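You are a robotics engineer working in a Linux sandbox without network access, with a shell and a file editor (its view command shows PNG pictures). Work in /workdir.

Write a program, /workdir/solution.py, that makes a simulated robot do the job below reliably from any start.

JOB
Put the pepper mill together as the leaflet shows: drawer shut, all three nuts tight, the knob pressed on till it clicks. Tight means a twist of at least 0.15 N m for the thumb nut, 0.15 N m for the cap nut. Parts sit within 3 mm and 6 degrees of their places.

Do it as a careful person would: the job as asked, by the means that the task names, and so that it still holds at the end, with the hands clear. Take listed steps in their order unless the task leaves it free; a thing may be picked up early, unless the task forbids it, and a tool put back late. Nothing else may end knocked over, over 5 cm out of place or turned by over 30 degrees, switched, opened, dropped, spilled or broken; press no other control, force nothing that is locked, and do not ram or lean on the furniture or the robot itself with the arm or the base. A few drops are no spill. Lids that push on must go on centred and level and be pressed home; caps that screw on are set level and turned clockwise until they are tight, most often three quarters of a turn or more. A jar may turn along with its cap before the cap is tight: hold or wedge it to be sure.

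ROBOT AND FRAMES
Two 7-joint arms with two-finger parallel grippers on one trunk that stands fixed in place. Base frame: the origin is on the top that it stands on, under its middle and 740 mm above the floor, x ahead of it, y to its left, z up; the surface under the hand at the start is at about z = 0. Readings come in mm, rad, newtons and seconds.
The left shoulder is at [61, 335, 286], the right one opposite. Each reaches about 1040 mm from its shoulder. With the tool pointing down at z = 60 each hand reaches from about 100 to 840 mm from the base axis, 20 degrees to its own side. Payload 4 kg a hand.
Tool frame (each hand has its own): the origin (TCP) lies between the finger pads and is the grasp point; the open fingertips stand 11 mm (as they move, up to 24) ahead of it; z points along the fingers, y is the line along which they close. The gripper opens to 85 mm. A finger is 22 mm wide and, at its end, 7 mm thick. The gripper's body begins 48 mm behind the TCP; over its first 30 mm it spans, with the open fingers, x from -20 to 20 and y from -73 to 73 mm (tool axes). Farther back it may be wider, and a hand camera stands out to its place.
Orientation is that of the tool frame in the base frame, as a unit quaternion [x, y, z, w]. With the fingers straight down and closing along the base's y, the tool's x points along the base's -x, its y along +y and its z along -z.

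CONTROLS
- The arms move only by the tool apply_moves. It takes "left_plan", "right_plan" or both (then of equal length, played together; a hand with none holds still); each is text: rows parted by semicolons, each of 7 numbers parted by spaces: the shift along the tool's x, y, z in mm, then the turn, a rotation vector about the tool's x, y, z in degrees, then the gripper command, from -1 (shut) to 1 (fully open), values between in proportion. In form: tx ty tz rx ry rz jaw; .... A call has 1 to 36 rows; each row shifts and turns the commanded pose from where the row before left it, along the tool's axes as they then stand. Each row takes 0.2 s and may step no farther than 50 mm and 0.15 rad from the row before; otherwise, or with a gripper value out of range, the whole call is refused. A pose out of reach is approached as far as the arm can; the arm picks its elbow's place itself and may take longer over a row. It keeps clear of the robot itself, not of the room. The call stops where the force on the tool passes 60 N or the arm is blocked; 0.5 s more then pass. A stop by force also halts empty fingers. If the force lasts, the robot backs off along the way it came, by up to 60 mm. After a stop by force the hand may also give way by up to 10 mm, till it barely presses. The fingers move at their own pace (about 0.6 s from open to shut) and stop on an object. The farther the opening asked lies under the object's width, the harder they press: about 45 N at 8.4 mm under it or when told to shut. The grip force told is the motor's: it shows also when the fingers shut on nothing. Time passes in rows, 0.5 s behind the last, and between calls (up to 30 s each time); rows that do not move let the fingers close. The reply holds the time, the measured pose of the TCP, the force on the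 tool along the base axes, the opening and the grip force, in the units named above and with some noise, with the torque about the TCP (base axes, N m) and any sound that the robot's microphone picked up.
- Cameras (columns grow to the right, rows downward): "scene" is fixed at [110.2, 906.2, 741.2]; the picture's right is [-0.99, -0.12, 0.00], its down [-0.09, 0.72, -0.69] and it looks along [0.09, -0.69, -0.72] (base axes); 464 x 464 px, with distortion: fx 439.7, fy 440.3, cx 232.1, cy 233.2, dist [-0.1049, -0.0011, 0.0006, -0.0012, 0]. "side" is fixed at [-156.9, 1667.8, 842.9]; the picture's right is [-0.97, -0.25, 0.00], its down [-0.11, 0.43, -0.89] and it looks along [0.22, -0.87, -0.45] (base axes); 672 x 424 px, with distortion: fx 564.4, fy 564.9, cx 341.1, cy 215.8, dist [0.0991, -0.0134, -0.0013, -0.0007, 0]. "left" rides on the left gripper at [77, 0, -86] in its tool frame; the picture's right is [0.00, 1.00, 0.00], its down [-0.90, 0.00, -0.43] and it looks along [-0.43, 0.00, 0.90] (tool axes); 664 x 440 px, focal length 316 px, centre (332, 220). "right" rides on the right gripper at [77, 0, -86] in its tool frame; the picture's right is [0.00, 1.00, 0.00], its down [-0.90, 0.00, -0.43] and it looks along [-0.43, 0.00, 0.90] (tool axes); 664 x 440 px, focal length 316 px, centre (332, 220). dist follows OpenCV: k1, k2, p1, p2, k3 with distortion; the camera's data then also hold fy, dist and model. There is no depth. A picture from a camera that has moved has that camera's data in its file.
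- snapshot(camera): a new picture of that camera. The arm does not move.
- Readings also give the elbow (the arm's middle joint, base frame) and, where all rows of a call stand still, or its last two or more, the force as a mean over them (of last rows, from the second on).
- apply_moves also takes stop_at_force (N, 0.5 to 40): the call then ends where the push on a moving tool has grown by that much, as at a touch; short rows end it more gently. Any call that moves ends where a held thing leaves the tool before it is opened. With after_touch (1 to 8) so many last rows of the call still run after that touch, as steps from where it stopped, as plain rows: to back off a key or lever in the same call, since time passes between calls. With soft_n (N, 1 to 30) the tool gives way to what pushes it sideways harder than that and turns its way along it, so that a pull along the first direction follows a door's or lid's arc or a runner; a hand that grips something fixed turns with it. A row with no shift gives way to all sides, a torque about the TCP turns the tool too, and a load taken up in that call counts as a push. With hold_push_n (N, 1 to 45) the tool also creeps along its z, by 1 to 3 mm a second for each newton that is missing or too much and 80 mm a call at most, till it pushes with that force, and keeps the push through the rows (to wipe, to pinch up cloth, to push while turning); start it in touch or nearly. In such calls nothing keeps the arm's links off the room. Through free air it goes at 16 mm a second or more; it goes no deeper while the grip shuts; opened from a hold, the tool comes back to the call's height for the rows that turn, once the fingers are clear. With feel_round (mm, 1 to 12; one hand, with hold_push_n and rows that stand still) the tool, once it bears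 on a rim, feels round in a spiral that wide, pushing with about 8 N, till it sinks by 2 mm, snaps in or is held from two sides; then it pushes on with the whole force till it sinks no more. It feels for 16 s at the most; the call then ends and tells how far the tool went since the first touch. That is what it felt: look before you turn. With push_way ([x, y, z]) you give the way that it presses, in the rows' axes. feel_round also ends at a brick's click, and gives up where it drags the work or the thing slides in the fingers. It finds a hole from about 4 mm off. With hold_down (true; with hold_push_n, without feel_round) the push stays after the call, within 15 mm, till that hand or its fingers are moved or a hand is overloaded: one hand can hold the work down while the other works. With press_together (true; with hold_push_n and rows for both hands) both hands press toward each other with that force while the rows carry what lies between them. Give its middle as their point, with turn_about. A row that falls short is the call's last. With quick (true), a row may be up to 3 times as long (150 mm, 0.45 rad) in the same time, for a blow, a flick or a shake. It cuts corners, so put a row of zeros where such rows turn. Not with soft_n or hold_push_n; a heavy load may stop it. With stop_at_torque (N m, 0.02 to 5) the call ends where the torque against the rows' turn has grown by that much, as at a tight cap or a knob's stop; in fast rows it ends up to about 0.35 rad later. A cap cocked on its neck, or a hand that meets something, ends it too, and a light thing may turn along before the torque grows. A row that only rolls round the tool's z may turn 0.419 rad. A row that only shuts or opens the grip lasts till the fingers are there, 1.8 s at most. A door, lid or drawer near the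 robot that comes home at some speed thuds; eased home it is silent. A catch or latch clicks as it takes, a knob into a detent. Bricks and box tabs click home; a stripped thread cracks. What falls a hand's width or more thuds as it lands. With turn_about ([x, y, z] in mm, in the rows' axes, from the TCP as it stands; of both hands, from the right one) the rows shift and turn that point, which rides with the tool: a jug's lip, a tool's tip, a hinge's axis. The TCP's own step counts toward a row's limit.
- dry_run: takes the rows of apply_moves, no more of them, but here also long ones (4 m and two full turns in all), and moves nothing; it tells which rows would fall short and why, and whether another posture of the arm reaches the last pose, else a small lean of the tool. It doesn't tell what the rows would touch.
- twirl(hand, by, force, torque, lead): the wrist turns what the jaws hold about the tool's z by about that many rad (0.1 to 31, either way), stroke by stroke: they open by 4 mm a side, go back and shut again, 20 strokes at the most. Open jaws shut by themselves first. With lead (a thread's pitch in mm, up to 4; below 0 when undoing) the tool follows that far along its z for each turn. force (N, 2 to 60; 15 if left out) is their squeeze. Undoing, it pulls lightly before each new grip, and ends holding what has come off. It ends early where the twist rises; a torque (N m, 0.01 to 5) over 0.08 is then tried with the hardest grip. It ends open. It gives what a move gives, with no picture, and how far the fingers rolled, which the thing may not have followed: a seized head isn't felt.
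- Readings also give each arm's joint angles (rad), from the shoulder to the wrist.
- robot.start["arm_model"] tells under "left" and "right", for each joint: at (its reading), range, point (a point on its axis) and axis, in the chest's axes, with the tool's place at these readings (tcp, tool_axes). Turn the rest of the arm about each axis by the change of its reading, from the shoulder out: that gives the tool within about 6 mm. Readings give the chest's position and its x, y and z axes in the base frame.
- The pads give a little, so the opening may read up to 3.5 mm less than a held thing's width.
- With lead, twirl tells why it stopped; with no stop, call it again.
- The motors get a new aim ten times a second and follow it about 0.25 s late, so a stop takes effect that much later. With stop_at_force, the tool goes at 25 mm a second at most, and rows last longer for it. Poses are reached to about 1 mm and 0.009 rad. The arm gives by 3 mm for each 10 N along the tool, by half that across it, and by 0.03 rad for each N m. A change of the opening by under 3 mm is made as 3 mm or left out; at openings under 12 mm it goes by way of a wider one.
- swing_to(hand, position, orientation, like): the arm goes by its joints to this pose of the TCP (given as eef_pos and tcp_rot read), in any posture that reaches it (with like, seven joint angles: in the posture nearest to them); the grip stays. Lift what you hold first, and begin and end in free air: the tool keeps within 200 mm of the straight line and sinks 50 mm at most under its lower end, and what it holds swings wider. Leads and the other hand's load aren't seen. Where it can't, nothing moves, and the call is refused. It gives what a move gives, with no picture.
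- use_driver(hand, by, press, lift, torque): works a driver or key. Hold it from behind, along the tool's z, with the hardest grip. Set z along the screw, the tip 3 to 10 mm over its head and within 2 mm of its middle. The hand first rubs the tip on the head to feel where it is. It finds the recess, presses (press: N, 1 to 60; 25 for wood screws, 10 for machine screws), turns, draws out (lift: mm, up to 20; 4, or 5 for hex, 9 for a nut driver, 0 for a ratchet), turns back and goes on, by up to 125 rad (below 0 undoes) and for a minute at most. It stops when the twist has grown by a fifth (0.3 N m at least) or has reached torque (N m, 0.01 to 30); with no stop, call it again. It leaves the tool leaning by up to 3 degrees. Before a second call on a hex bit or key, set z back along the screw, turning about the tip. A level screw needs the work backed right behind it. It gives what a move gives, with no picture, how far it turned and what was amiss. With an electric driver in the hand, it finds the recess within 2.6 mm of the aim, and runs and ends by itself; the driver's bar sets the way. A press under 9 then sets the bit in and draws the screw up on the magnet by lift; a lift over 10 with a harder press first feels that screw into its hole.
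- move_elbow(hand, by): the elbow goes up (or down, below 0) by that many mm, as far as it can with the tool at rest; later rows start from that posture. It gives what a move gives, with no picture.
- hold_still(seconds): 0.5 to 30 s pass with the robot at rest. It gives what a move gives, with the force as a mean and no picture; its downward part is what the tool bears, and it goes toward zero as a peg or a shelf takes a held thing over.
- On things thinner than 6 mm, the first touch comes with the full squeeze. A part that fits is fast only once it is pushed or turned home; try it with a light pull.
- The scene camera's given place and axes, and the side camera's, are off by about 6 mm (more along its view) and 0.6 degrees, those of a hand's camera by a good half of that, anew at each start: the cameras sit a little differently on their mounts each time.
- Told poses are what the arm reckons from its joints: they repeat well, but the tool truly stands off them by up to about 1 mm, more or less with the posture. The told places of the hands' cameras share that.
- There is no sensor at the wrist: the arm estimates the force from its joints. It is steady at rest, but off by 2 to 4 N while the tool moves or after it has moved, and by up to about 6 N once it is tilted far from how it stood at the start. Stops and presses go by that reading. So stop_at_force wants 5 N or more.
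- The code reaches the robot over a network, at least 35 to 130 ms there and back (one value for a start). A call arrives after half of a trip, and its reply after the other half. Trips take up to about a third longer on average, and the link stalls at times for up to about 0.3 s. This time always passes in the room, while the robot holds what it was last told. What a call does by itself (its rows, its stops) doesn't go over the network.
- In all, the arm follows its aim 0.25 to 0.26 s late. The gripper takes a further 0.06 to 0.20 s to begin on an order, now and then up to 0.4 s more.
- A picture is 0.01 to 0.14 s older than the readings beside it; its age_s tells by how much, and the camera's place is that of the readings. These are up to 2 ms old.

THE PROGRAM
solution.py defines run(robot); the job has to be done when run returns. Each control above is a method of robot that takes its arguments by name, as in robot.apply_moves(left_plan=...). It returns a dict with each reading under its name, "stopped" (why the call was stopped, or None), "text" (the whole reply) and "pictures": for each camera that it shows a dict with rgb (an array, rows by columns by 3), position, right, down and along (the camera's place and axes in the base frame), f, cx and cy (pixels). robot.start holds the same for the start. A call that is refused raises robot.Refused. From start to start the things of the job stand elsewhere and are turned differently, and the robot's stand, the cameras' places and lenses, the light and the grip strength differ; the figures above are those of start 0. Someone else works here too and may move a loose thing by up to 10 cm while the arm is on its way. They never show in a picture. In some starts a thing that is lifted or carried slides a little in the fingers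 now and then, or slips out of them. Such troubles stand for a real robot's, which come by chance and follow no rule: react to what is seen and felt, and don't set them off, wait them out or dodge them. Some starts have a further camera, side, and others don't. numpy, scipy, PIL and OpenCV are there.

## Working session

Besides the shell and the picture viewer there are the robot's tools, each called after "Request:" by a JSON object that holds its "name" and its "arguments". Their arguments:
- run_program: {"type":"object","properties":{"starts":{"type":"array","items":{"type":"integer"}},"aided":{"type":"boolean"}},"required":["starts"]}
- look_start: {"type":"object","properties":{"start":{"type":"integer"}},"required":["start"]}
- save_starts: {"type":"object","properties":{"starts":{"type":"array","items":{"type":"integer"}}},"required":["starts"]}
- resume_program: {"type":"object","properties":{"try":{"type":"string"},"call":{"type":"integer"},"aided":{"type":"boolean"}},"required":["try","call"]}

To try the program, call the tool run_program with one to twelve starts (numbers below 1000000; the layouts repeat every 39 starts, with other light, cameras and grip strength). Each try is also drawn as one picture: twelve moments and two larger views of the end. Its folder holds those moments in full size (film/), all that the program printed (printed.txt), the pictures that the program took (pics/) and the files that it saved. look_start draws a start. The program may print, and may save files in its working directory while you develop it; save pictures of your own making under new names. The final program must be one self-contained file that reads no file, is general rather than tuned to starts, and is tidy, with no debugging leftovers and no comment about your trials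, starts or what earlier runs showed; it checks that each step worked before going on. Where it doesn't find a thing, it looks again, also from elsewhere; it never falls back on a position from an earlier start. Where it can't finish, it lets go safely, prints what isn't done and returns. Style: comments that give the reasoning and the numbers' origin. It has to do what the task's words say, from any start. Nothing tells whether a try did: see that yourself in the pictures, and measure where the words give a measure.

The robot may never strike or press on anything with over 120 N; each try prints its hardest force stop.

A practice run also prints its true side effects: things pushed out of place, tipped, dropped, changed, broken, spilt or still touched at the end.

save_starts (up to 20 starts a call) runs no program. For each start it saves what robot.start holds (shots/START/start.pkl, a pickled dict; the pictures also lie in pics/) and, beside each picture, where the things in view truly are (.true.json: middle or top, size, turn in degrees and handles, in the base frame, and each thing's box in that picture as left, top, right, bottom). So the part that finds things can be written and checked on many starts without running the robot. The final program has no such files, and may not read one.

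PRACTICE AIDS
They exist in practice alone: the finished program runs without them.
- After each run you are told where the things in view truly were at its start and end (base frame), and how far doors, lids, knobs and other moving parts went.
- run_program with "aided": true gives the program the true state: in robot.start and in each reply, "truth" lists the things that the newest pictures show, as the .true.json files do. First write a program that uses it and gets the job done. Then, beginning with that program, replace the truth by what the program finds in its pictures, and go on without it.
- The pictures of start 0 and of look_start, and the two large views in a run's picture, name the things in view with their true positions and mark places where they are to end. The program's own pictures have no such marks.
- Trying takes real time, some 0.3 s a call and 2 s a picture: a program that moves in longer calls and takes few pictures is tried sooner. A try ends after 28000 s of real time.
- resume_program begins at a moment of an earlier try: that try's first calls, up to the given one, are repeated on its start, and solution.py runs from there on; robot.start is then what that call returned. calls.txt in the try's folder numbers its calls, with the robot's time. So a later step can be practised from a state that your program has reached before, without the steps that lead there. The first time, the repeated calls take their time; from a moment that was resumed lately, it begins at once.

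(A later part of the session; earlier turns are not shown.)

```bash
cd /workdir && cat src/60_find.py src/70_handle.py
```

```text
# ----------------------------------------------------------------------------
# Looking for things, and keeping track of them
# ----------------------------------------------------------------------------

# Places to look from: mm from the shoulder, height, and tilt of the tool.
LOOKOUTS = [(330, 420, 25), (480, 330, 15), (330, 300, 0), (600, 260, 15)]


def first_look(room):
    """Finds the leaflet, and with it the wall. Till then each arm keeps to the bearing on which it already lies."""
    bearings, views = [], []
    for hand in room.hands:
        out = (hand.tool[:3, 3] - hand.arm.shoulder)[:2]
        bearings.append(heading(out))
        hand.line(pose(hand.outward(heading(out), min(norm(out), 330), 440)[:3, 3], hand.aim[:3, :3]))
    for inward in (0, 25):
        for hand, bearing in zip(room.hands, bearings):
            hand.travel(hand.posture(hand.outward(bearing - inward * np.sign(hand.arm.shoulder[1]), 330, 450, 40)))
            views.append(hand.look())
            room.tables[hand.name] = table_tone(views[-1])
        room.leaflet = find_leaflet(room, views)
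        if room.leaflet is not None:
            for view in views:
                spot(room, view)
            return
    raise Trouble("the leaflet is not to be seen")


def sightlines(room, camera, points):
    """How well a camera sees each point of the table, from 0 to 1."""
    eye, local = camera[:3, 3], carry(inv(camera), points)
    pixels, far = project(local), norm(local)
    # Rows from 270 on hold the fingers. At 700 mm a nut is down to 10 pixels.
    seen = (local[:, 2] > 50) & ((pixels > 25) & (pixels < (FRAME[0] - 25, 270))).all(1) & (eye[2] > 0.55 * far)
    way = points[seen, None] + (eye - points[seen])[:, None] * np.linspace(0.03, 0.7, 10)[:, None]
    gaps = [room.from_furniture(way)] + [from_part(way, p) for p in room.resting() if p.shape.high[0] > 30]
    seen[seen] = np.min(gaps, 0).min(1) > 8
    return seen * np.clip((700 - far) / 300, 0, 1)


def search(room):
    """Looks from one place after another, always where most is still unseen, till every part is found."""
    missing = [p for p in room.parts.values() if not p.found]
    if not missing:
        return
    grid = carry(room.leaflet, block(np.arange(-640, 180, 30), np.arange(-690, 691, 30), [12]))
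    anywhere = 1 / (1 + off_centre(room, grid) ** 8)
    # What was moved or dropped most likely lies near where it was.
    likely = {p: anywhere / 50 + (0 if p.pose is None else 1 / (1 + (norm(grid[:, :2] - p.pose[:2, 3]) / 120) ** 4))
              for p in missing}
    lookouts = []
    for hand in room.hands:
        tools = [hand.outward(bearing, *place) for bearing in range(-140, 141, 20) for place in LOOKOUTS]
        lookouts += [(hand, T, q) for T, q, gap in zip(tools, *hand.rate(tools, gripper_balls(85))) if gap > 15]
    unseen = np.ones(len(grid))
    for looks in range(min(36, len(lookouts))):
        wanted = unseen * sum(likely[p] / likely[p].sum() for p in missing)
        sights = [sightlines(room, T @ MOUNT, grid) for _, T, _ in lookouts]
        k = np.argmax([s @ wanted / (5 + hand.effort(q)) for s, (hand, _, q) in zip(sights, lookouts)])
        hand, T, _ = lookouts.pop(k)
        for part in missing:  # what isn't soon found standing may have been knocked over
            part.unsure |= looks >= (16 if part.pose is None else 3)
            if looks == 24:  # as it is nowhere else, the close looks may have been wrong
                part.absences, unseen = [], np.ones(len(grid))
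        with suppress(Trouble):
            hand.go(T)
            hand.fingers(85)
            spot(room, hand.look())
            unseen *= 1 - 0.85 * sights[k]
        missing = [p for p in missing if not p.found]
        if not missing:
            return
    raise Stuck("not found: " + ", ".join(p.name for p in missing))


def looking_from(eye, yaw, tilt):
    """The tool's pose for a camera at that place, which looks down or so many degrees toward the heading yaw."""
    tool = tool_down((0, 0, 0), yaw, tilt + 13)  # the middle of the free picture lies 13 degrees off the fingers' line
    return pose(eye - (tool @ MOUNT)[:3, 3]) @ tool


def look_aslant(room, part, bearings):
    """A close picture of a part from whichever of these bearings a hand gets to soonest."""
    point, options = carry(part.pose, part.shape.bulk), []
    for bearing, slope, facing in itertools.product(bearings, (42, 55), (-1, 1)):
        way = carry(turn(Z, bearing) @ turn(Y, -slope), X)
        eye = point + way * (170 + part.shape.radius)
        line = np.linspace(point + 10 * way, eye, 12)
        if min(room.from_furniture(line).min(), *(from_part(line, p).min() for p in room.resting([part]))) > 8:
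            options.append(looking_from(eye, bearing + 90 + 90 * facing, facing * (90 - slope)))
    costs = []
    for hand in room.hands:
        Q, gaps = hand.rate(options, gripper_balls(85))
        costs.append(np.where(gaps > 8, hand.effort(Q) + np.maximum(40 - gaps, 0) / 4 + room.whim(len(Q)), np.inf))
    if not np.isfinite(costs).any():
        raise Trouble(f"no place from which to look at the {part.name}")
    h, k = np.unravel_index(np.argmin(costs), np.shape(costs))
    room.hands[h].go(options[k])
    room.hands[h].fingers(85)
    return room.hands[h].look()


def settle_case(room):
    """The posts tell the case's sides from its ends, and the dark opening for the drawer its front from its back."""
    case = room.case
    for _ in range(3):
        view = look_aslant(room, case, yaw_of(case.pose) + np.add.outer([90, 270], [-28, -12, 12, 28]).ravel())
        others = screens(room, view, case)
        # The camera isn't calibrated yet, so the case may seem to stand some 4 mm high or low.
        share, T = best(fit(case.shape, case.pose @ turn(Z, angle), [view], (8, 8, 4, 0, 0, 4), (16, 10, 6, 3, 2),
                            others)[::-1] for angle in range(0, 360, 90))
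        if share < 0.45:
            case.found = False
            raise Trouble("the case is not where it was")
        posts = [fit(case.shape, T @ turn(Z, angle), [view], (1, 1, 1, 0, 0, 0), (4, 2), others,
                     lambda points: points[:, 2] > 72)[1] for angle in (0, 90)]
        T = T @ turn(Z, 90 * np.argmax(posts))
        _, y, z = carry(inv(T), view.camera[:3, 3])
        T = T @ turn(Z, 180 * (y > 0))
        rows = [[view.light_at(carry(T, block(xs, [-55], [level]))) for xs in (range(-30, 31, 5), (-50, -48, 48, 50))]
                for level in range(30, 43, 2)]
        dark = min(middle / rim for middle, rim in rows) < 0.75  # the opening has about half the light
        room.set_pose(case, on_table(case, T if dark else T @ turn(Z, 180)))
        if heading((abs(y) - 55, z - 25)) < 73:  # seen more steeply, it hides under the overhanging top
            return
    raise Trouble("the case's front is not to be told from its back")


def settle(room, part):
    """Tells how a fallen part lies, by trying every way on pictures from two sides."""
    views = [look_aslant(room, part, np.arange(0, 360, 30))]
    with suppress(Trouble):
        first = heading((views[0].camera - part.pose)[:3, 3])
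        views.append(look_aslant(room, part, first + np.arange(70, 291, 20)))
    place, others, tried = carry(part.pose, part.shape.bulk)[:2], screens(room, views[0], part), []
    for rest in part.rests:
        lying = on_table(part, turn(rest.axis, rest.tipped) @ pose(-part.shape.bulk))
        turns = bool(part.symmetry or rest.tipped % 180)
        for yaw in range(0, 360, 15 if part.shape.radius > 40 else 30):
            # Where turning changes nothing, the tries go round the place instead.
            start = standing(*place, yaw) @ shift(0 if turns else 4) @ lying
            tried.append(fit(part.shape, start, views, (6, 6, 0.1, 0, 0, 12 * turns), (12, 7, 4, 2), others)[::-1])
    share, part.pose = best(tried)
    if share < 0.45:
        part.note_absent()
        raise Trouble(f"how the {part.name} lies is not to be made out")


def locate(room):
    """Makes sure that it is known where and how every part stands."""
    search(room)
    for part in room.parts.values():
        if part.unsure and part is not room.case:
            settle(room, part)
        elif part.unsure and not room.fitted():
            settle_case(room)
        part.unsure = False


def screens(room, view, part):
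    """The shapes that may stand between a camera and a part."""
    near = [(p.shape, p.pose) for p in room.resting([part]) if norm(p.pose[:2, 3] - part.pose[:2, 3]) < 170]
    return near + [(h.load.shape, view.tool @ h.held) for h in room.hands if h.name == view.hand and h.load]


def sight_loose(room, view, part):
    """Takes a part's place on the table anew, and that of any neighbour that was moved; how well its edges fit."""
    spot(room, view)
    # Half behind the fingers, or as steel in the hand's shadow, it can be told by its edges alone.
    turns, others = part.symmetry or 20 < lean(part.pose) < 175, screens(room, view, part)
    T, share = fit(part.shape, part.pose, [view], (6, 6, 0, 0, 0, 6 * bool(turns)), (9, 5, 3, 2), others)
    if share < 0.42:
        part.note_absent()
        raise Trouble(f"the {part.name} is not where it was")
    room.set_pose(part, T)
    # On their heads these two have much the same outline, but then their hole shows, with a third of the light.
    if part.name in ("cap nut", "knob") and lean(T) < 20:
        T, _ = fit(part.shape, on_table(part, T @ turn(Y, 180)), [view], (6, 6, 0, 0, 0, 0), (7, 4, 2), others)
        circle = np.array([carry(turn(Z, angle), X) for angle in range(0, 360, 30)])
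        if view.light_at(carry(T, 1.3 * circle)) < 0.55 * view.light_at(carry(T, 5.5 * circle)):
            room.set_pose(part, T)
    return share


def sight_case(room, view, pivot=None):
    """Takes the case's place anew, as it slides at a light push, and that of the shaft's top, which has play.

    pivot: a place on the case about which it may have been turned clockwise.
    """
    case, shaft, before, tried = room.case, room.parts["shaft"], room.case.pose, []
    for angle in [0] if pivot is None else range(0, -270, -8):
        room.set_pose(case, before @ pivot @ turn(Z, angle) @ inv(pivot) if angle else before)
        tried.append(fit(case.shape, case.pose, [view], (5, 5, 0, 0, 0, 3), (14, 8, 5, 3, 2),
                         screens(room, view, case))[::-1])
        if tried[-1][0] > 0.75:
            break
    share, T = best(tried)
    case.found, case.seen_from = share > 0.55, 0.0
    room.set_pose(case, T if case.found else before)
    if not case.found:
        spot(room, view)
        raise Trouble("the case is not where it was")
    if shaft.seat is not None and room.parts["crank"].seat is None:
        T, share = fit(shaft.shape, shaft.pose, [view], (0.3, 0.3, 0, 0, 0, 0), (3, 2), screens(room, view, shaft),
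                       only=lambda points: points[:, 2] > SQUARE_TOP - SHAFT_FOOT + 2)
        if share > 0.6:
            room.set_seat(shaft, inv(case.pose) @ T)


def sight_load(hand, view):
    """Measures how a part sits in the fingers; whether that is as it was taken, within a little."""
    part, tool, pivot = hand.load, view.tool, shift(z=tip_ahead(hand.opening) - 6)

    def fits(moves, freedom, reaches):
        starts = [tool @ shift(x, 0, z) @ pivot @ turn(Y, angle) @ inv(pivot) @ hand.held for x, z, angle in moves]
        return best(fit(part.shape, start, [view], freedom, reaches, axes=tool[:3, :3])[::-1] for start in starts)

    # The pads centre it and keep it square to them: it can only slide and turn in their plane.
    # The drawer may sag from its knob. That is made up for, the more so if a fresh grip hasn't helped.
    sags = range(0, min(3 + 2 * hand.room.misses, 9), 2) if part.name == "drawer" else [0]
    share, T = fits([(0, 0, sag) for sag in sags], (2, 0.5, 0.2, 0.3, 0.3, 0.5), (5, 3, 2))
    angles = sorted(range(-18, 19, 3), key=abs) if part.shape.radius > 45 else (0, -12, 12)
    moves = [(x, z, angle) for x, z in ((0, 0), (0, 4), (-4, 2), (4, 2)) for angle in angles]
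    most, loose = fits(moves[:1 if share > 0.75 else None], (4, 0.5, 4, 0.3, 10, 0.5), (6, 3, 2))
    gripped = carry(inv(hand.held), pivot[:3, 3])
    moved = norm(carry(loose, gripped) - carry(T, gripped)) > 3 or lean(inv(T) @ loose) > (4.5 if part.ledges else 2.5)
    # The mill's edges behind the part can feign a slide, and would do so each time: after a miss it takes more.
    slid = moved and most > share + min(0.15 + 0.04 * hand.room.misses, 0.27)
    # To the slanting camera a slide along the fingers looks like one across; a small part is taken to within 0.9 mm.
    shifted = abs((inv(tool) @ T - hand.held)[0, 3]) > (1.2 if part.ledges else 4)
    hand.held = inv(tool) @ (loose if slid or most > share + 0.27 else T)
    return most > 0.5 and not (slid or shifted)


def sight_fitted(room, view, part, freedom, seats=None):
    """A fitted part's pose in the case's frame as the picture shows it, sought from these seats; or None."""
    def stands_out(points):  # the rest of it is sunk among the other parts, whose edges would mislead
        return points[:, 1] < -50 if part.name == "drawer" else points[:, 2] > part.tips - 2

    starts = [room.case.pose @ seat for seat in seats or [part.seat]]
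    share, T = best(fit(part.shape, start, [view], freedom, (6, 4, 3, 2), screens(room, view, part), stands_out,
                        start[:3, :3])[::-1] for start in starts)
    return inv(room.case.pose) @ T if share > 0.5 else None


def look_down(room, hand, place):
    """A picture from straight above a place on the case, in which a wrong height makes no error sideways."""
    eye, bearing = carry(room.case.pose, place) + 165 * Z, heading(room.case.pose[:3, 3] - hand.arm.shoulder)
    tools = [looking_from(eye, bearing + roll, 0) for roll in sorted(range(-135, 181, 45), key=abs)]
    hand.go(tools[np.argmax(hand.rate(tools, gripper_balls(60))[1] > 8)])
    hand.fingers(60)
    view = hand.look()
    sight_case(room, view)
    return view


def check_fitted(room, hand, view, part, freedom, seats=None):
    """As sight_fitted, but a part that doesn't show is looked for from two more places, and then counts as lost."""
    seen, here, opening = sight_fitted(room, view, part, freedom, seats), hand.aim, hand.asked
    for aside in (-60, 45):
        if seen is None:
            view = look_down(room, hand, (part.seat[0, 3], part.seat[1, 3] + aside, SHAFT_TOP + 20))
            seen = sight_fitted(room, view, part, freedom, seats)
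            hand.go(here)
            hand.fingers(opening)
    if seen is None:
        part.seat, part.found, part.unsure, part.done, part.wound = None, False, True, False, 0.0
        room.case.unsure = True
        raise Trouble(f"the {part.name} does not sit as it should")
    return seen


def crank_at(yaw):
    """The crank's pose on the case for a heading. Its weight leans the shaft that way by half the play."""
    return turn(Z, yaw) @ shift(1.3, 0, SQUARE_FOOT)


def sight_crank(room, view):
    """Takes the crank's heading on the case anew. Till the cap nut is tight, its end hangs by up to 12 degrees."""
    crank = room.parts["crank"]
    others, droops = screens(room, view, crank), (2,) if room.parts["cap nut"].done else (2, 7, 11.5)
    for angles in ((0, -5, 5), range(10, 351, 10)):
        starts = [crank_at(yaw_of(crank.seat) + angle) @ turn(Y, droop) for angle in angles for droop in droops]
        share, T = best(fit(crank.shape, room.case.pose @ start, [view], (1.5, 1.5, 1, 0.1, 0.1, 6), (12, 7, 4, 2),
                            others)[::-1] for start in starts)
        if share > 0.55:
            return room.set_seat(crank, crank_at(yaw_of(inv(room.case.pose) @ T)))
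    raise Trouble("the crank does not show")


def sight_tip(room, view, near):
    """Where the pin or the shaft's end is, within 6 mm of a place on the case: it is a grey spot in the red crank."""
    offsets = np.arange(-14, 14.1, 0.2)
    cells = block(offsets, offsets, [0]).reshape(len(offsets), -1, 3)
    red = sample(tones(view), view.pixels(carry(room.case.pose, near + cells)))[..., 0]
    greyer = ndimage.gaussian_filter(red, 18) - ndimage.gaussian_filter(red, 10)
    within = norm(cells) < 6
    return near + cells[within][greyer[within].argmax()]


def calibrate(room):
    """Finds how each camera sits on its hand: seen from all sides, the case must stay in one place."""
    case = room.case
    for hand in sorted(room.hands, key=lambda h: h.parked):
        x, y = case.pose[:2, 3]
        bearing, views = heading((x, y) - hand.arm.shoulder[:2]), []
        tools = [tool_down((x, y, z), bearing + roll) for roll, z in ((-135, 170), (-45, 220), (45, 170), (135, 220))]
        Q, gaps = hand.rate(tools, gripper_balls(85))
        if hand.calibrated or gaps.min() < 10:
            continue
        for tool in tools if hand.effort(Q[0]) < hand.effort(Q[-1]) else tools[::-1]:
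            hand.go(tool)
            hand.fingers(85)
            views.append(hand.look())
        T, shares = fit_mount(case.shape, case.pose, views, (16, 10, 6, 4, 3, 2, 2))
        if len(shares) < 4 or min(shares) < 0.6:
            room.mounts[hand.name], case.found = MOUNT.copy(), False
            raise Trouble("the case did not show in one place from all sides")
        room.set_pose(case, T)
        hand.calibrated, case.seen_from = True, 0.0


# ----------------------------------------------------------------------------
# Taking parts up and putting them down
# ----------------------------------------------------------------------------

FAR, NEAR = 100.0, 40.0  # mm back along the fingers from which a part is looked at before it is gripped
SPARE = 16.0             # the fingers come down this much wider than the part

Grasp = namedtuple("Grasp", "tool width")  # the tool's pose in the part's frame


def fitting_grasps(part):
    """The grips from straight above with which a part can be put into the mill."""
    point, width, across = part.holds[0]
    yaws = np.arange(0, 360, 15) if across is None else heading(across) + np.array([-90, 90])
    if part.name == "drawer":  # with the camera over it, the drawer would hide the case
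        yaws = yaws[:1]
    return [Grasp(tool_down((*point[:2], part.tips), yaw) @ shift(z=-tip_ahead(width)), width) for yaw in yaws]


def any_grasps(part):
    """All grips with level pads on a part as it stands or lies, each with the tool's tilt."""
    small = part.shape.radius < 20  # about as long as wide, so that even lying it can be gripped from any side
    for point, width, across in part.holds:
        line = np.cross(Z, part.pose[:3, 2]) if across is None else part.pose[:3, :3] @ across
        if abs(line[2]) > 0.3:
            continue
        for yaw in heading(line) + np.arange(-90, 270, 15 if small or norm(line) < 0.3 else 180):
            upright = tool_down(carry(part.pose, point), yaw)
            if small:
                span = carry(inv(upright) @ part.pose, part.shape.hull)[:, 1]
                upright, width = upright @ shift(y=(span.min() + span.max()) / 2), round(np.ptp(span))
            # Off the pads' middle, the fingers keep clear of the table or of something close by.
            for tilt, (aside, deep) in itertools.product((0, 15, -15, 30, -30, -40, 45, 60, 70),
                                                         ((0, 5), (0, 2.5), (7, 5), (7, 1.5), (-6, 2.5))):
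                tool = upright @ turn(Y, tilt) @ shift(np.copysign(1, tilt) * aside, 0, deep - tip_ahead(width))
                yield Grasp(inv(part.pose) @ tool, width), tilt


def reach_in(hand, part, tools, width, but=()):
    """What each pose of the fingers round a part costs, in seconds; endless where they can't get in."""
    balls = gripper_balls(min(width + SPARE, 85))
    rated = [hand.rate(np.array(tools) @ shift(z=-back), balls, [part, *but]) for back in (0, 20, NEAR)]
    Q, gaps = rated[-1][0], np.min([gaps for _, gaps in rated], 0)
    # A tight fit between neighbours, and a wrist wound far round, are worth some seconds to avoid.
    return np.where(gaps > part.margin, hand.effort(Q) + np.abs(Q[:, 6]) + 0.5 * np.maximum(15 - gaps, 0), np.inf)


def fits_round(part, grasp):
    """Whether the part itself leaves room for the open fingers on their way in, and for the hand behind them."""
    points, tip = carry(inv(grasp.tool), part.shape.samples[:, 0]), tip_ahead(grasp.width)
    aside, out, back = np.abs(points[:, 0]), np.abs(points[:, 1]) - grasp.width / 2, tip - points[:, 2]
    under_fingers = (aside < 10.5) & (out > SPARE / 2 - 3) & (out < SPARE / 2 + 8) & (back > 0)
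    return not (under_fingers | (aside < 20) & (out < 35) & (back > 62) | (aside < 40) & (back > 80)).any()


def rate_grasps(hand, part, grasps):
    tools, widths = (np.array(c) for c in zip(*grasps))
    costs = np.where([fits_round(part, grasp) for grasp in grasps], hand.room.whim(len(grasps)), np.inf)
    for width in set(widths):
        same = widths == width
        costs[same] += reach_in(hand, part, part.pose @ tools[same], width)
    return costs


def take(room, hand, part, grasp):
    """Looks at a part twice on the way in, grips it and lifts it."""
    def at(back):
        return part.pose @ grasp.tool @ shift(z=-back)

    hand.back_out()
    hand.fingers(grasp.width + SPARE)
    backs = (FAR, NEAR) if hand.rate(at(FAR), hand.carried())[1][0] > 5 else (NEAR,)
    hand.go(at(backs[0]))
    for back in backs:
        planned = at(0)
        sight_loose(room, hand.look(at(back)), part)
        if norm((inv(planned) @ at(0))[:3, 3]) > 15 or lean(inv(planned) @ at(0)) > 10 \
                or abs(yaw_of(inv(planned) @ at(0))) > 20 or np.isinf(rate_grasps(hand, part, [grasp])[0]):
            raise Trouble(f"the {part.name} or a neighbour of it has been moved")
    hand.line(at(NEAR - 5))
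    hand.way_out = at(NEAR)[:3, 3]
    try:
        hand.reach(at(0), f"the {part.name}")
        hand.fingers(0)
        if not -4.5 < hand.opening - grasp.width < 2:
            hand.fingers(grasp.width + SPARE)
            part.note_absent()
            raise Trouble(f"the fingers did not close on the {part.name} as they should")
    except Trouble:
        part.unsure, part.margin = True, min(part.margin + 2, 5)
        raise
    hand.load, hand.gripped, part.margin, part.absences = part, hand.opening, 0.5, []
    # The pads have centred the part between them; along the other two axes it is where it stood.
    off = (inv(hand.tool) @ at(0))[:3, 3]
    hand.held = shift(off[0], 0, off[2]) @ inv(grasp.tool)
    hand.back_out()


def let_go(hand, spare=SPARE):
    part, hand.load = hand.load, None
    part.pose = hand.tool @ hand.held
    hand.fingers(hand.gripped + spare)


def put_down(room, hand, T):
    """Sets the load on the table in that pose, by touch."""
    part = hand.load
    hand.go(T @ inv(hand.held) @ shift(z=-NEAR))
    sight_load(hand, hand.look())
    hand.line(shift(z=10) @ T @ inv(hand.held), 10)
    hand.line(shift(z=-2) @ T @ inv(hand.held), 1.5, stop_at_force=6)
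    let_go(hand)
    room.set_pose(part, T)
    hand.back_out()
    part.unsure = lean(hand.tool @ turn(X, 180)) > 25 or lean(T) > 20  # so it may have tipped or rolled
    part.unsure |= sight_loose(room, hand.look(), part) < 0.75
    locate(room)


def from_table_edge(room, points):
    """How far within the stretch of table that is proven by what stands or stood on it."""
    room.proven += [p.pose[:2, 3] for p in room.resting()]
    feet = [(0, 0)] + [hand.arm.shoulder[:2] for hand in room.hands]
    ends = carry(room.leaflet, [(0, LEAFLET_HALF, 0), (0, -LEAFLET_HALF, 0)])[:, :2]
    hull = cv2.convexHull(np.r_[room.proven + feet, ends].astype(np.float32))
    return np.array([cv2.pointPolygonTest(hull, (float(x), float(y)), True) for x, y, _ in points])


# In the case's frame: its foot, and the lane before it in which the drawer and the fingers on its knob come in.
FOOT = np.array([-62, -62, -99]), np.array([62, 62, 999])
LANE = np.array([-49, -196, -99]), np.array([49, -62, 999])


def elbow_room(room, part, points):
    """Free mm round points where a part might be set down, the mill's own place kept free too."""
    gaps = [from_part(points, p) - 15 * (p is room.case) for p in room.resting([part])]
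    if room.berth is not None:
        local = carry(inv(room.berth), points)
        gaps += [from_box(local, *FOOT) - 30] + [from_box(local, *LANE)] * (part.name != "drawer")
    return np.min(gaps + [room.from_furniture(points) - 10], 0)


def free_places(room, part, attitude, near, takers):
    """Poses on the table, leaning as the attitude does, from which the part can be taken again; and their costs.

    takers: the pairs of a hand and a grip that it is meant for; without a grip, easy reach is enough.
    """
    attitude = on_table(part, pose(axes=attitude[:3, :3]) @ pose(-part.shape.middle))
    grid = block(np.arange(50, 700, 25), np.arange(-600, 601, 25), [5])
    least = (part.shape.high - part.shape.middle)[:2].min()
    grid = grid[(elbow_room(room, part, grid) > least + 18) & (from_table_edge(room, grid) > least - 15)]
    poses = np.reshape([standing(x, y, yaw) @ attitude for x, y, _ in grid for yaw in range(0, 360, 30)], (-1, 4, 4))
    corners = block(*np.linspace(part.shape.low, part.shape.high, 3).T)
    gaps = elbow_room(room, part, corners @ poses[:, :3, :3].transpose(0, 2, 1) + poses[:, None, :3, 3]).min(1)
    roomy = 50 if lean(attitude) < 20 else 150  # to turn it up, the hand must come in aslant
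    costs = norm(poses[:, :2, 3] - near[:2]) / 50 + 0.15 * np.maximum(roomy - gaps, 0) + room.whim(len(poses))
    easy = {hand: np.abs(norm(poses[:, :2, 3] - hand.arm.shoulder[:2]) - 490) < 190 for hand, _ in takers}
    order = [k for k in np.argsort(costs) if gaps[k] > 18 and any(near_enough[k] for near_enough in easy.values())]
    poses, costs = poses[order[:1200]], costs[order[:1200]]
    if len(poses) and takers[0][1] is not None:
        costs += np.min([reach_in(hand, part, poses @ grasp.tool, grasp.width) for hand, grasp in takers], 0) / 2
    return poses[np.isfinite(costs)], costs[np.isfinite(costs)]


def place_for(hand, part, grasp, poses, costs):
    """The best of these poses to which the hand can bring the part in that grip, if any."""
    costs = costs + reach_in(hand, part, poses @ grasp.tool, grasp.width)
    return poses[costs.argmin()] if np.isfinite(costs).any() else None


def ranked_grasps(room, part):
    """Hand, grip and tilt for each way to take a part that is open, the best first."""
    grasps, tilts = zip(*any_grasps(part))
    costs = np.array([rate_grasps(hand, part, grasps) for hand in room.hands]) + np.abs(tilts) / 6
    order = zip(*np.unravel_index(np.argsort(costs, None, kind="stable"), costs.shape))
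    return [(room.hands[h], grasps[k], tilts[k]) for h, k in order if np.isfinite(costs[h, k])]


def restage(room, part, takers=(), neighbours=True):
    """Moves a part to a free place where the takers can get at it; one that lies is turned up on the way."""
    rest = part.rest_in(part.pose)
    if rest is not UPRIGHT or not takers:
        takers = [(hand, None) for hand in dict(takers) or room.hands]
    # Where it lies too cramped for a grip that turns it up, it is first moved as it lies.
    backs = sorted({rest.back, 0}, reverse=True)
    for back, (hand, grasp, tilt) in itertools.product(backs, ranked_grasps(room, part)):
        for after in {tilt + back, tilt - back}:
            attitude = tool_down((0, 0, 0), 0, after) @ inv(grasp.tool)
            if -45 < after < 78 and abs(lean(attitude) - rest.tipped + back) < 6:
                T = place_for(hand, part, grasp, *free_places(room, part, attitude, part.pose[:3, 3], takers))
                if T is not None:
                    take(room, hand, part, grasp)
                    return put_down(room, hand, T)
    loose = [p for p in room.resting([part, room.case, *room.fitted()]) if norm((p.pose - part.pose)[:3, 3]) < 180]
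    if not (neighbours and loose):
        part.unsure, part.margin = True, 0.5
        raise Trouble(f"no way to move the {part.name}")
    restage(room, loose[np.argmin([norm((p.pose - part.pose)[:3, 3]) for p in loose] + 20 * room.whim(len(loose)))],
            neighbours=False)


def unload(room, hand):
    """Sets down what a hand still holds after a miss, as it stood or lay before, to take it afresh."""
    part = hand.load
    hand.back_out()
    places = free_places(room, part, part.pose, hand.aim[:3, 3], [(hand, None)])
    T = place_for(hand, part, Grasp(inv(hand.held), hand.gripped), *places)
    put_down(room, hand, part.pose if T is None else T)


def fetch(room, part, goals):
    """Takes a part in a grip that can fit it. goals(held) gives the part's poses at the mill, one of which must do."""
    mill = [room.case, *room.fitted()]
    for _ in range(6):
        grasps = fitting_grasps(part)
        there = np.array([[reach_in(hand, part, [T @ g.tool for T in goals(inv(g.tool))], g.width, mill).min()
                           for g in grasps[:2]] * (len(grasps) // len(grasps[:2])) for hand in room.hands])
        if np.isinf(there).all():
            raise Trouble(f"no hand reaches the place of the {part.name}")
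        costs = there / 4 + [rate_grasps(hand, part, grasps) for hand in room.hands]
        if lean(part.pose) < 20 and np.isfinite(costs.min()):
            h, k = np.unravel_index(costs.argmin(), costs.shape)
            take(room, room.hands[h], part, grasps[k])
            return room.hands[h]
        restage(room, part, [(room.hands[h], grasps[k]) for h, k in np.argwhere(np.isfinite(there))
                             if part.symmetry or k % 6 == 0])
    raise Trouble(f"the {part.name} can't be got into a grip that fits it")
```

```bash
cd /workdir && cat src/40_hand.py; cat dev/logwrap.py dev/t6.py dev/sum.sh
```

```text
# ----------------------------------------------------------------------------
# Moving the hands
# ----------------------------------------------------------------------------

class Trouble(Exception):
    """A step did not work as planned; it may be tried again."""


class Refusal(Trouble):
    """The robot would not make a move."""


class Stuck(Exception):
    """Trying again is of no use."""


class Room:
    """What is known of the table: the parts, the leaflet and both hands."""

    def __init__(self, robot):
        self.robot, self.readings = robot, robot.start
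        self.parts, self.leaflet, self.berth = mill_parts(), None, None
        self.proven = []  # points where something has stood, so that there is table
        self.chance, self.misses = np.random.default_rng(0), 0
        self.case = self.parts["case"]
        self.mounts = {name: MOUNT.copy() for name in HANDS}
        self.tables = {}  # the table's colour in each hand's camera
        self.heard = ""   # the sounds that the microphone has picked up
        self.hands = [Hand(self, name) for name in HANDS]

    def other(self, hand):
        return self.hands[hand is self.hands[0]]

    def resting(self, but=()):
        """The parts whose places are known and that are in no hand."""
        held = [hand.load for hand in self.hands]
        return [p for p in self.parts.values() if p.found and p not in held and p not in but]

    def fitted(self):
        return [p for p in self.parts.values() if p.seat is not None]

    def set_pose(self, part, T):
        """A part's pose is new. If it is the case, what is fitted has moved with it."""
        part.pose = T
        for fitted in self.fitted():
            fitted.pose = self.case.pose @ fitted.seat

    def set_seat(self, part, seat):
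        part.seat, part.pose = seat, self.case.pose @ seat

    @contextmanager
    def supposing(self, poses):
        """For planning: the parts stand at these poses for a while (None: they are gone)."""
        real = {part: (part.pose, part.found) for part in poses}
        try:
            for part, T in poses.items():
                part.pose, part.found = T, T is not None
            yield
        finally:
            for part in poses:
                part.pose, part.found = real[part]

    def whim(self, count):
        """Chance costs that grow with each miss, so that a step isn't tried the same way again."""
        return 2.0 * self.misses * self.chance.random(count)

    def from_fixed(self, points):
        gap = from_mast(points)
        return gap if self.leaflet is None else np.minimum(gap, from_leaflet(points, self.leaflet))

    def from_furniture(self, points):
        return np.min([self.from_fixed(points)] + [hand.from_column(points) for hand in self.hands], 0)

    def clearance(self, hand, Q, carried, but=(), under_way=False):
        """Least free mm round an arm and what rides on its tool, for each row of joint angles.

        Parts are known to a mm or two, the room and the robot's own shape only to about 10. At work the
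        fingers may come close to the table, and the other arm is sent away; under way both count in full.
        """
        centres, radii = hand.arm.balls(Q, carried)
        other, heights = self.other(hand), centres[..., 2]
        gap = np.minimum(self.from_fixed(centres), other.from_column(centres)) - 10
        gap[:, UPPER_BALLS:] = np.minimum(gap[:, UPPER_BALLS:], hand.from_column(centres[:, UPPER_BALLS:]) - 10)
        gap[:, :LINK_BALLS] -= 10  # the elbow strays a little from the planned posture
        if under_way:
            gap = np.min([gap, heights, from_balls(centres, *other.arm.balls(other.joints[None], other.carried()))], 0)
        gap[heights - radii < 0.5] = -99
        low = heights - radii < 200
        for part in self.resting(but):
            gap[low] = np.minimum(gap[low], from_part(centres[low], part) - 1)
        return (gap - radii).min(1)


def load_balls(part, held):
    """Points all over a part's outside, in the frame of the tool that holds it."""
    return np.c_[carry(held, part.shape.sparse), np.zeros(len(part.shape.sparse))]


class Hand:
    """One arm with its gripper and camera."""

    def __init__(self, room, name):
        self.room, self.name, start = room, name, room.robot.start
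        self.arm = Arm(start["arm_model"][name], np.array(start["chest position"]))
        # Rows go on from the commanded pose. The joints stick within 0.7 mm of it, so
        # correcting from the measured pose would only add that error a second time.
        self.aim = self.tool
        self.asked = 85.0      # the opening that the fingers are told
        self.load = None       # the part in the fingers
        self.held = None       # its pose in the tool frame
        self.gripped = 0.0     # the opening with which it was taken
        self.way_out = None    # the place in free air from which it went in among things
        self.trail = []        # the postures from which its swings have started
        self.parked = False    # high up, out of the other hand's way
        self.steadying = False  # it holds the work for the other hand
        self.calibrated = False

    def reading(self, what):
        return np.array(self.room.readings[f"{self.name}_{what}"], float)

    @property
    def tool(self):
        return pose(self.reading("eef_pos"), Rotation.from_quat(self.reading("tcp_rot")).as_matrix())

    @property
    def joints(self):
        return self.reading("joint angles")

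    @property
    def opening(self):
        return float(self.reading("width"))

    def from_column(self, points):
        return from_rod(points, self.arm.shoulder * (1, 1, 0), self.arm.shoulder, 50)

    def carried(self):
        balls = gripper_balls(max(self.opening, self.asked))
        return balls if self.load is None else np.r_[balls, load_balls(self.load, self.held)]

    def call(self, control, **arguments):
        try:
            self.room.readings = getattr(self.room.robot, control)(**arguments)
        except self.room.robot.Refused as refusal:
            raise Refusal(f"{control} was refused: {refusal}") from None
        self.room.heard += "".join(line for line in self.room.readings["text"].split("\n") if "heard" in line)
        return self.room.readings

    def check_load(self):
        if self.load is not None and self.opening < 0.6 * self.gripped:
            part, self.load = self.load, None
            part.pose, part.found, part.unsure = self.tool @ self.held, False, True
            raise Trouble(f"the {part.name} has slipped out of the {self.name} hand")

    def rows(self, steps, **options):
        """Plays steps (mm and rad in the tool's axes); the reply of the last call made."""
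        jaw = np.clip(self.asked / 42.5 - 1, -1, 1)
        text = [" ".join(f"{v:.4f}" for v in (*s[:3], *np.degrees(s[3:]), jaw)) for s in steps]
        for first in range(0, len(text), 36):
            reply = self.call("apply_moves", **{f"{self.name}_plan": "; ".join(text[first:first + 36])}, **options)
            if reply["stopped"]:
                break
        return reply

    def line(self, goal, pace=25.0, **options):
        """Straight to a pose at pace mm a row; whether it got there without a stop."""
        start, whole = self.aim, step_of(inv(self.aim) @ goal)
        count = int(max(norm(whole[:3]) / pace, norm(whole[3:]) / 0.1)) + 1
        steps = [np.r_[Rotation.from_rotvec(-whole[3:] * i / count).apply(whole[:3]), whole[3:]] / count
                 for i in range(count)]
        stopped = self.rows(steps, **options)["stopped"]
        self.aim = goal
        if stopped:  # the commanded pose stays on the line, as far along as the tool got
            way = whole * (1, 1, 1, 1e4, 1e4, 1e4)
            self.aim = start @ nudge(whole * (step_of(inv(start) @ self.tool) @ way) / (whole @ way + 1e-9))
        self.check_load()
        return not stopped

    def reach(self, goal, what):
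        """Brings the open fingers round a thing, slowly enough to stop at a light touch."""
        if not self.line(goal, 4, stop_at_force=10):
            raise Trouble(f"the fingers met something on their way to {what}")

    def fingers(self, opening):
        opening = min(opening, 85.0)
        if opening != self.asked:
            self.asked = opening
            self.rows([np.zeros(6)])

    def look(self, place=None):
        if place is not None and not np.allclose(place, self.aim, atol=0.01):
            self.line(place, 15)
        self.line(self.aim)  # a row at rest, as the picture is up to 0.14 s older than the readings
        picture = self.room.robot.snapshot(camera=self.name)["pictures"][self.name]
        return View(picture["rgb"], self.name, self.tool, self.opening, self.room.mounts)

    def effort(self, Q, start=None):
        """Seconds to get to each posture: a swing takes 2.9 s for each rad of the joint that goes farthest."""
        return 2.9 * np.abs(Q - (self.joints if start is None else start)).max(-1)

    def stations(self, start, goal, more):
        """Postures to go by: over both ends, drawn in toward the shoulder, and so many more at random."""
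        ends = self.arm.chain(np.array([start, goal]))[2]
        above = [shift(z=z - T[2, 3]) @ T for T in ends for z in (160, 220, 300, 400) if z > T[2, 3] + 5]
        outs = [heading(T[:3, 3] - self.arm.hand * T[:3, 2] - self.arm.shoulder) for T in ends]
        drawn_in = [self.outward(out, radius, z) for out in outs for radius, z in ((270, 240), (250, 420), (420, 400))]
        Q, usable = self.arm.solve(above + drawn_in)
        Q[len(above):, 6] = np.repeat(np.linspace(start[6], goal[6], 4)[1:3], 3)
        Q = np.r_[[start, goal], Q[usable]]
        chance = self.room.chance
        spread = chance.random((more, 1)) * (0.6, 0.5, 0, 0.5, 0.4, 0.4, 1.0)
        others = Q[chance.integers(np.resize([2, len(Q)], more))] + chance.normal(size=(more, 7)) * spread
        return np.r_[Q, np.clip(others, *self.arm.limits.T)]

    def route(self, goal, spare, more):
        """Postures that lead to the goal's, the joints moving evenly between them, with so many mm to spare."""
        nodes, carried = self.stations(self.joints, goal, more), self.carried()
        at_ends = self.room.clearance(self, nodes[:2], carried, under_way=True)

        def clear(Q):  # near an end that has less room, it is enough to be gaining some
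            wanted = (at_ends - 1 + 50 * np.abs(Q[:, None] - nodes[:2])[..., :6].max(-1)).min(1)
            return self.room.clearance(self, Q, carried, under_way=True) > np.minimum(wanted, spare)

        queue, done = [(0.0, 0.0, [0])], set(np.flatnonzero(~clear(nodes)))
        while queue:
            _, spent, path = heapq.heappop(queue)
            here, a, b = path[-1], nodes[path[-2:][0]], nodes[path[-1]]
            count = int(max(np.abs(b - a)[:6].max() / 0.025, abs(b[6] - a[6]) / 0.12)) + 2
            if here in done or not clear(np.linspace(a, b, count)).all():
                continue
            if here == 1:
                return nodes[path]
            done.add(here)
            for k in set(range(len(nodes))) - done:
                cost = spent + 0.8 + self.effort(nodes[k], b)
                heapq.heappush(queue, (cost + self.effort(goal, nodes[k]), cost, path + [k]))
        return None

    def swing(self, path):
        for a, b in zip(path, path[1:]):
            # Over 1.3 rad an arc would leave the 200 mm within which swing_to keeps to even joint moves.
            for q in np.linspace(a, b, int(max(np.abs(b - a)[:6].max() / 1.3, abs(b[6] - a[6]) / 2.8)) + 2)[1:]:
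                T, start = self.arm.chain(q[None])[2][0], self.joints
                stopped = self.call("swing_to", hand=self.name, position=T[:3, 3].tolist(), like=q.tolist(),
                                    orientation=Rotation.from_matrix(T[:3, :3]).as_quat().tolist())["stopped"]
                self.aim, self.parked = self.tool if stopped else T, False
                self.trail.append(start)
                self.check_load()
                if stopped:
                    raise Trouble(f"the {self.name} hand was stopped on its way: {stopped}")

    def back_out(self):
        if self.way_out is not None and norm(self.way_out - self.aim[:3, 3]) > 4:
            self.line(pose(self.way_out, self.aim[:3, :3]))
        self.way_out = None

    def retreat(self):
        """Goes back by one swing if that way is still clear, as the robot has allowed it before."""
        if self.trail:
            *earlier, last = self.trail
            gaps = self.room.clearance(self, np.linspace(self.joints, last, 50), self.carried(), under_way=True)
            if gaps.min() > min(gaps[0] - 1, 10):
                with suppress(Refusal):
                    self.swing([self.joints, last])
                    self.trail = earlier

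    def posture(self, goal):
        Q, usable = self.arm.solve(goal)
        if not usable[0]:
            raise Trouble(f"a pose is out of the {self.name} hand's reach")
        return Q[0]

    def travel(self, goal):
        """Through free air to a posture. Swings keep the planned postures; rows would not."""
        self.back_out()
        # The robot refuses ways that pass close by itself; a wider one may do.
        for spare, more in ((15, 0), (35, 120), (55, 160), (15, 160), (5, 160)):
            path = self.route(goal, spare, more)
            if path is not None:
                try:
                    return self.swing(path)
                except Refusal:
                    if more:
                        self.retreat()
        raise Trouble(f"no clear way for the {self.name} hand")

    def rate(self, tools, carried, but=()):
        """Postures for poses of the tool, and their clearance: far below zero where out of reach."""
        Q, usable = self.arm.solve(tools, spare=0.04)
        gaps = np.full(len(Q), -999.0)
        if usable.any():
            gaps[usable] = self.room.clearance(self, Q[usable], carried, but)
        return Q, gaps

    def outward(self, bearing, radius, z, tilt=0.0):
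        """A pose of the tool on a bearing from its shoulder, with the camera outermost."""
        return tool_down(carry(standing(*self.arm.shoulder[:2], bearing), (radius, 0, z)), bearing, tilt)

    def park(self, work):
        """Goes high up, as far as need be from the postures in which the other arm is to work."""
        other, bearings = self.room.other(self), np.sign(self.arm.shoulder[1]) * np.arange(-45, 61, 15)
        Q, usable = self.arm.solve([self.outward(bearing, *place) for bearing in bearings
                                    for place in ((240, 420, 0), (190, 560, 20))])
        Q[:, 6] = np.clip(0, self.joints[6] - 1, self.joints[6] + 1)
        Q = np.r_[[self.joints], Q[usable & (self.room.clearance(self, Q, self.carried()) > 20)]]
        centres, radii = self.arm.balls(Q, self.carried())
        apart = (from_balls(centres, *other.arm.balls(work, other.carried())) - radii)[:, 5:].min(1)
        # A working elbow strays by up to 200 mm. The upper arms' roots, which can't make way, are left out.
        costs = self.effort(Q) + np.maximum(240 - apart, 0) ** 2 / 600
        costs[0] += -15 if self.parked else 999
        if costs.argmin():
            self.travel(Q[costs.argmin()])
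            self.parked = True

    def go(self, goal):
        """Travels to a pose, the other hand out of the way; what follows is undone by going back to that pose."""
        posture, other = self.posture(goal), self.room.other(self)
        self.back_out()
        if not other.steadying:
            other.park(np.linspace(self.joints, posture, 4))
        self.travel(posture)
        self.way_out = goal[:3, 3]

import warnings;warnings.filterwarnings('ignore','Gimbal')
import pickle, time, os, traceback
class LogRobot:
    def __init__(s, robot):
        s.r=robot; s.start=dict(robot.start); s.Refused=robot.Refused; s.n=0; s.f=open('log.txt','w',buffering=1); s.pics=[]; s.room=None
        if 'arm_model' not in s.start: s.start['arm_model']=pickle.load(open('/workdir/shots/0/start.pkl','rb'))['arm_model']
        s.st=s.start; s.truth=s.start.get('truth'); s.t0=time.time(); os.makedirs('v',exist_ok=True)
    def note(s,*a): s.f.write('   # '+' '.join(str(np.round(x,2).tolist()) if isinstance(x,(np.ndarray,float,np.floating)) else str(x) for x in a)+'\n')
    def __getattr__(s,name):
        def f(**k):
            try: r=getattr(s.r,name)(**k)
            except s.Refused as e: s.note('REFUSED',name,np.array(k.get('position',0)).round(),e); raise
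            s.n+=1
            if r.get('truth'): s.truth=r['truth']
            if name=='snapshot':
                h=k['camera'];P=dict(r['pictures'][h]);P.update(hand=h,truth=r.get('truth'),opening=s.st.get(h+'_width'),n=s.n,state={a:b for a,b in s.st.items() if a not in('pictures','text','truth','arm_model')})
                if s.room:
                    P['mounts']={a:b.copy() for a,b in s.room.mounts.items()};P['leaflet']=s.room.leaflet
                    P['parts']={p.name:(p.pose,p.found,p.seat) for p in s.room.parts.values()};P['stack']=[f.name for f in traceback.extract_stack()[:-2] if f.name in globals()][2:];P['target']=target();P['loads']={x.name:(x.load.name,x.held) for x in s.room.hands if x.load}
                pickle.dump(P,open('v/%04d.pkl'%s.n,'wb'));s.f.write('%d snap %s\n'%(s.n,h));return r
            s.st=r;h=k.get('hand') or ('left' if 'left_plan' in k else 'right')
            ex=[l for l in r['text'].split('\n') if not l.startswith(('time_s','left_','right_','chest','left joints','right joints','hardest','stops so'))]
            o={a:(round(b,2) if isinstance(b,float) else b) for a,b in k.items() if a not in('hand','left_plan','right_plan','position','orientation','like')}
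            R=Rotation.from_quat(r[h+'_tcp_rot']).as_matrix();q=r[h+'_joint angles']
            s.f.write('%d %.0fs %s %s %s%s yaw%.1f tilt%.1f F%s Tz%.2f w%.1f q3=%.2f q7=%.2f %s\n'%(s.n,r['time_s'],name[:5],h[0],o or '',r[h+'_eef_pos'],np.degrees(np.arctan2(R[1,0],R[0,0])),np.degrees(np.arccos(min(1,-R[2,2]))),r[h+'_ft_force'],r[h+'_wrist_torque'][2],r[h+'_width'],q[2],q[6],' | '.join(ex) and '!! '+' | '.join(ex)))
            return r
        return f
LOG=[None]
def note(*a):
    if LOG[0]: LOG[0].note(*a)
def six(T): return np.r_[T[:3,3],np.degrees(Rotation.from_matrix(T[:3,:3]).as_euler('xyz'))]
def true_pose(t,part): return standing(*t['centre'][:2],t['yaw'],t['foot_top_z'][0])@shift(*-part.shape.middle[:2])
NM={'case':'mill case','drawer':'mill drawer','shaft':'burr shaft','bridge':'bridge bar','spacer':'spacer sleeve','knob':'wooden knob'}
def truth_of(part,near=None):
    c=[t for t in LOG[0].truth or [] if t['name']==NM.get(part.name,part.name.rstrip(' 12'))]
    near=part.pose if near is None else near
    return min(c,key=lambda t:0 if near is None else norm(np.array(t['centre'])-carry(near,part.shape.middle))) if c else None
def off_truth(part,T):
    t=truth_of(part,T)
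    return (np.round(carry(T,part.shape.middle)-t['centre'],1),t['tilt']) if t else (np.zeros(3),None)
def target():
    import sys;f=sys._getframe()
    while f:
        for k in('part','nut'):
            if isinstance(f.f_locals.get(k),Part): return f.f_locals[k].name
        f=f.f_back
_Room,_run,_print,_attempt=Room,run,print,attempt
def Room(r): r.room=_Room(r);return r.room
NP=[0]
def print(*a):
    note('PRINT',*a);NP[0]+=1
    if NP[0]<4 or 'Not done' in str(a[0]): _print(*a)
def attempt(room,step,*a,**k): note('=====',step.__name__,*[getattr(x,'name',x) for x in a]);return _attempt(room,step,*a,**k)
def main(L): _run(L)
def run(robot):
    LOG[0]=L=LogRobot(robot)
    try: main(L)
    except Exception: L.note(traceback.format_exc());print(traceback.format_exc()[-300:])
    L.note('real',time.time()-L.t0,'cpu',time.process_time())
# logging only: the truth is written beside what the program saw, and never used
SH=[]
_fit=fit
def fit(*a,**k):
    r=_fit(*a,**k);SH.append(round(r[1],2));return r
_sl,_sc,_sd,_sf,_fm,_sp,_se,_sec=sight_loose,sight_case,sight_load,sight_fitted,fit_mount,spot,settle,settle_case
def tyaw(p):
    t=truth_of(p);return round(wrap(yaw_of(p.pose)-t['yaw'],p.symmetry)) if t and p.symmetry else 0
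def spot(room,view):
    was={p:(p.found,p.pose) for p in room.parts.values()};r=_sp(room,view);new=[]
    for p in r:
        if not was[p][0] or norm((was[p][1]-p.pose)[:3,3])>8:
            d,tilt=off_truth(p,p.pose);new.append(p.name+('*' if was[p][0] else ''))
            if norm(d)>20 or tilt is None and LOG[0].truth or abs(tyaw(p))>15 and p.name!='case': note('BAD spot',p.name,d,tilt,tyaw(p))
    if new: note('spot',*new)
    return r
def settle(room,p):
    SH.clear()
    try: _se(room,p)
    finally: note('SETTLE',p.name,max(SH+[0]),'lean',round(lean(p.pose)),*off_truth(p,p.pose))
def settle_case(room):
    SH.clear()
    try: _sec(room)
    finally: note('front' if abs(tyaw(room.case))<10 else 'BAD front',SH,tyaw(room.case))
def fit_mount(sh,T,views,r):
    T,s=_fm(sh,T,views,r);note('calib',six(inv(MOUNT)@views[0].mounts[views[0].hand]),six(T),np.array(s));return T,s
def sight_loose(room,view,part):
    try: return _sl(room,view,part)
    finally: note('loose',part.name,SH[-1:],*off_truth(part,part.pose))
def sight_case(room,view,*a):
    SH.clear();T=room.case.pose
    try: _sc(room,view,*a)
    finally: s=room.parts['shaft'].seat;note('case',SH[:3],'moved',six(inv(T)@room.case.pose)[[0,1,5]],off_truth(room.case,room.case.pose)[0],'' if s is None else s[:2,3])
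def sight_load(hand,view):
    SH.clear();H=hand.held;ok=_sd(hand,view);d,tilt=off_truth(hand.load,view.tool@H)
    note('load',hand.load.name,ok,SH[0],max(SH[1:]),six(hand.held)[:3]-six(H)[:3],six(inv(H)@hand.held)[3:],'before',d,tilt,'after',off_truth(hand.load,view.tool@hand.held)[0])
    return ok
def sight_fitted(room,view,part,*a):
    SH.clear();r=_sf(room,view,part,*a);d,tilt=off_truth(part,part.pose)
    note('fitted',part.name,max(SH),None if r is None else six(inv(part.seat)@r),'true off',-d,tilt)
    return r
class Cap(BaseException): pass
_call=Hand.call
CAP=2600
def call(self,control,**k):
    if self.room.readings['time_s']-self.room.robot.start['time_s']>CAP: raise Cap()
    return _call(self,control,**k)
Hand.call=call
def main(L):
    try: _run(L)
    except Cap: _print('time cap');note('PRINT time cap')
_scr=sight_crank
def sight_crank(room,view):
    SH.clear();_scr(room,view);c=room.parts['crank'];note('crank',max(SH),yaw_of(c.seat),tyaw(c),(truth_of(c) or {}).get('tilt'))
_st=sight_tip
def sight_tip(room,view,near):
    r=_st(room,view,near);note('tip',r,'off',r-near);return r
_tb=twist_borne
def twist_borne(hand):
    r=_tb(hand);note('twist',r);return r
#!/bin/bash
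# sum.sh run : troubles of each start
for d in /workdir/runs/$(printf %03d $1)_start${2:-*}; do echo "== ${d##*start} $(grep -E '^[0-9]+ [0-9]+s' $d/log.txt | tail -1 | cut -d' ' -f1,2) $(grep ===== $d/log.txt | tail -1 | cut -c12-)"; awk '/^[0-9]/{n=$1} /PRINT|BAD|REFUSED|SETTLE|Error|DROP/{sub(/^ *# (PRINT )?/,""); print "  " n, $0} /heard/&&!/snap/{sub(/.*heard/,"heard"); print "  " n, substr($0,1,14)}' $d/log.txt | cut -c1-${W:-130} | head -${N:-8}; done
```

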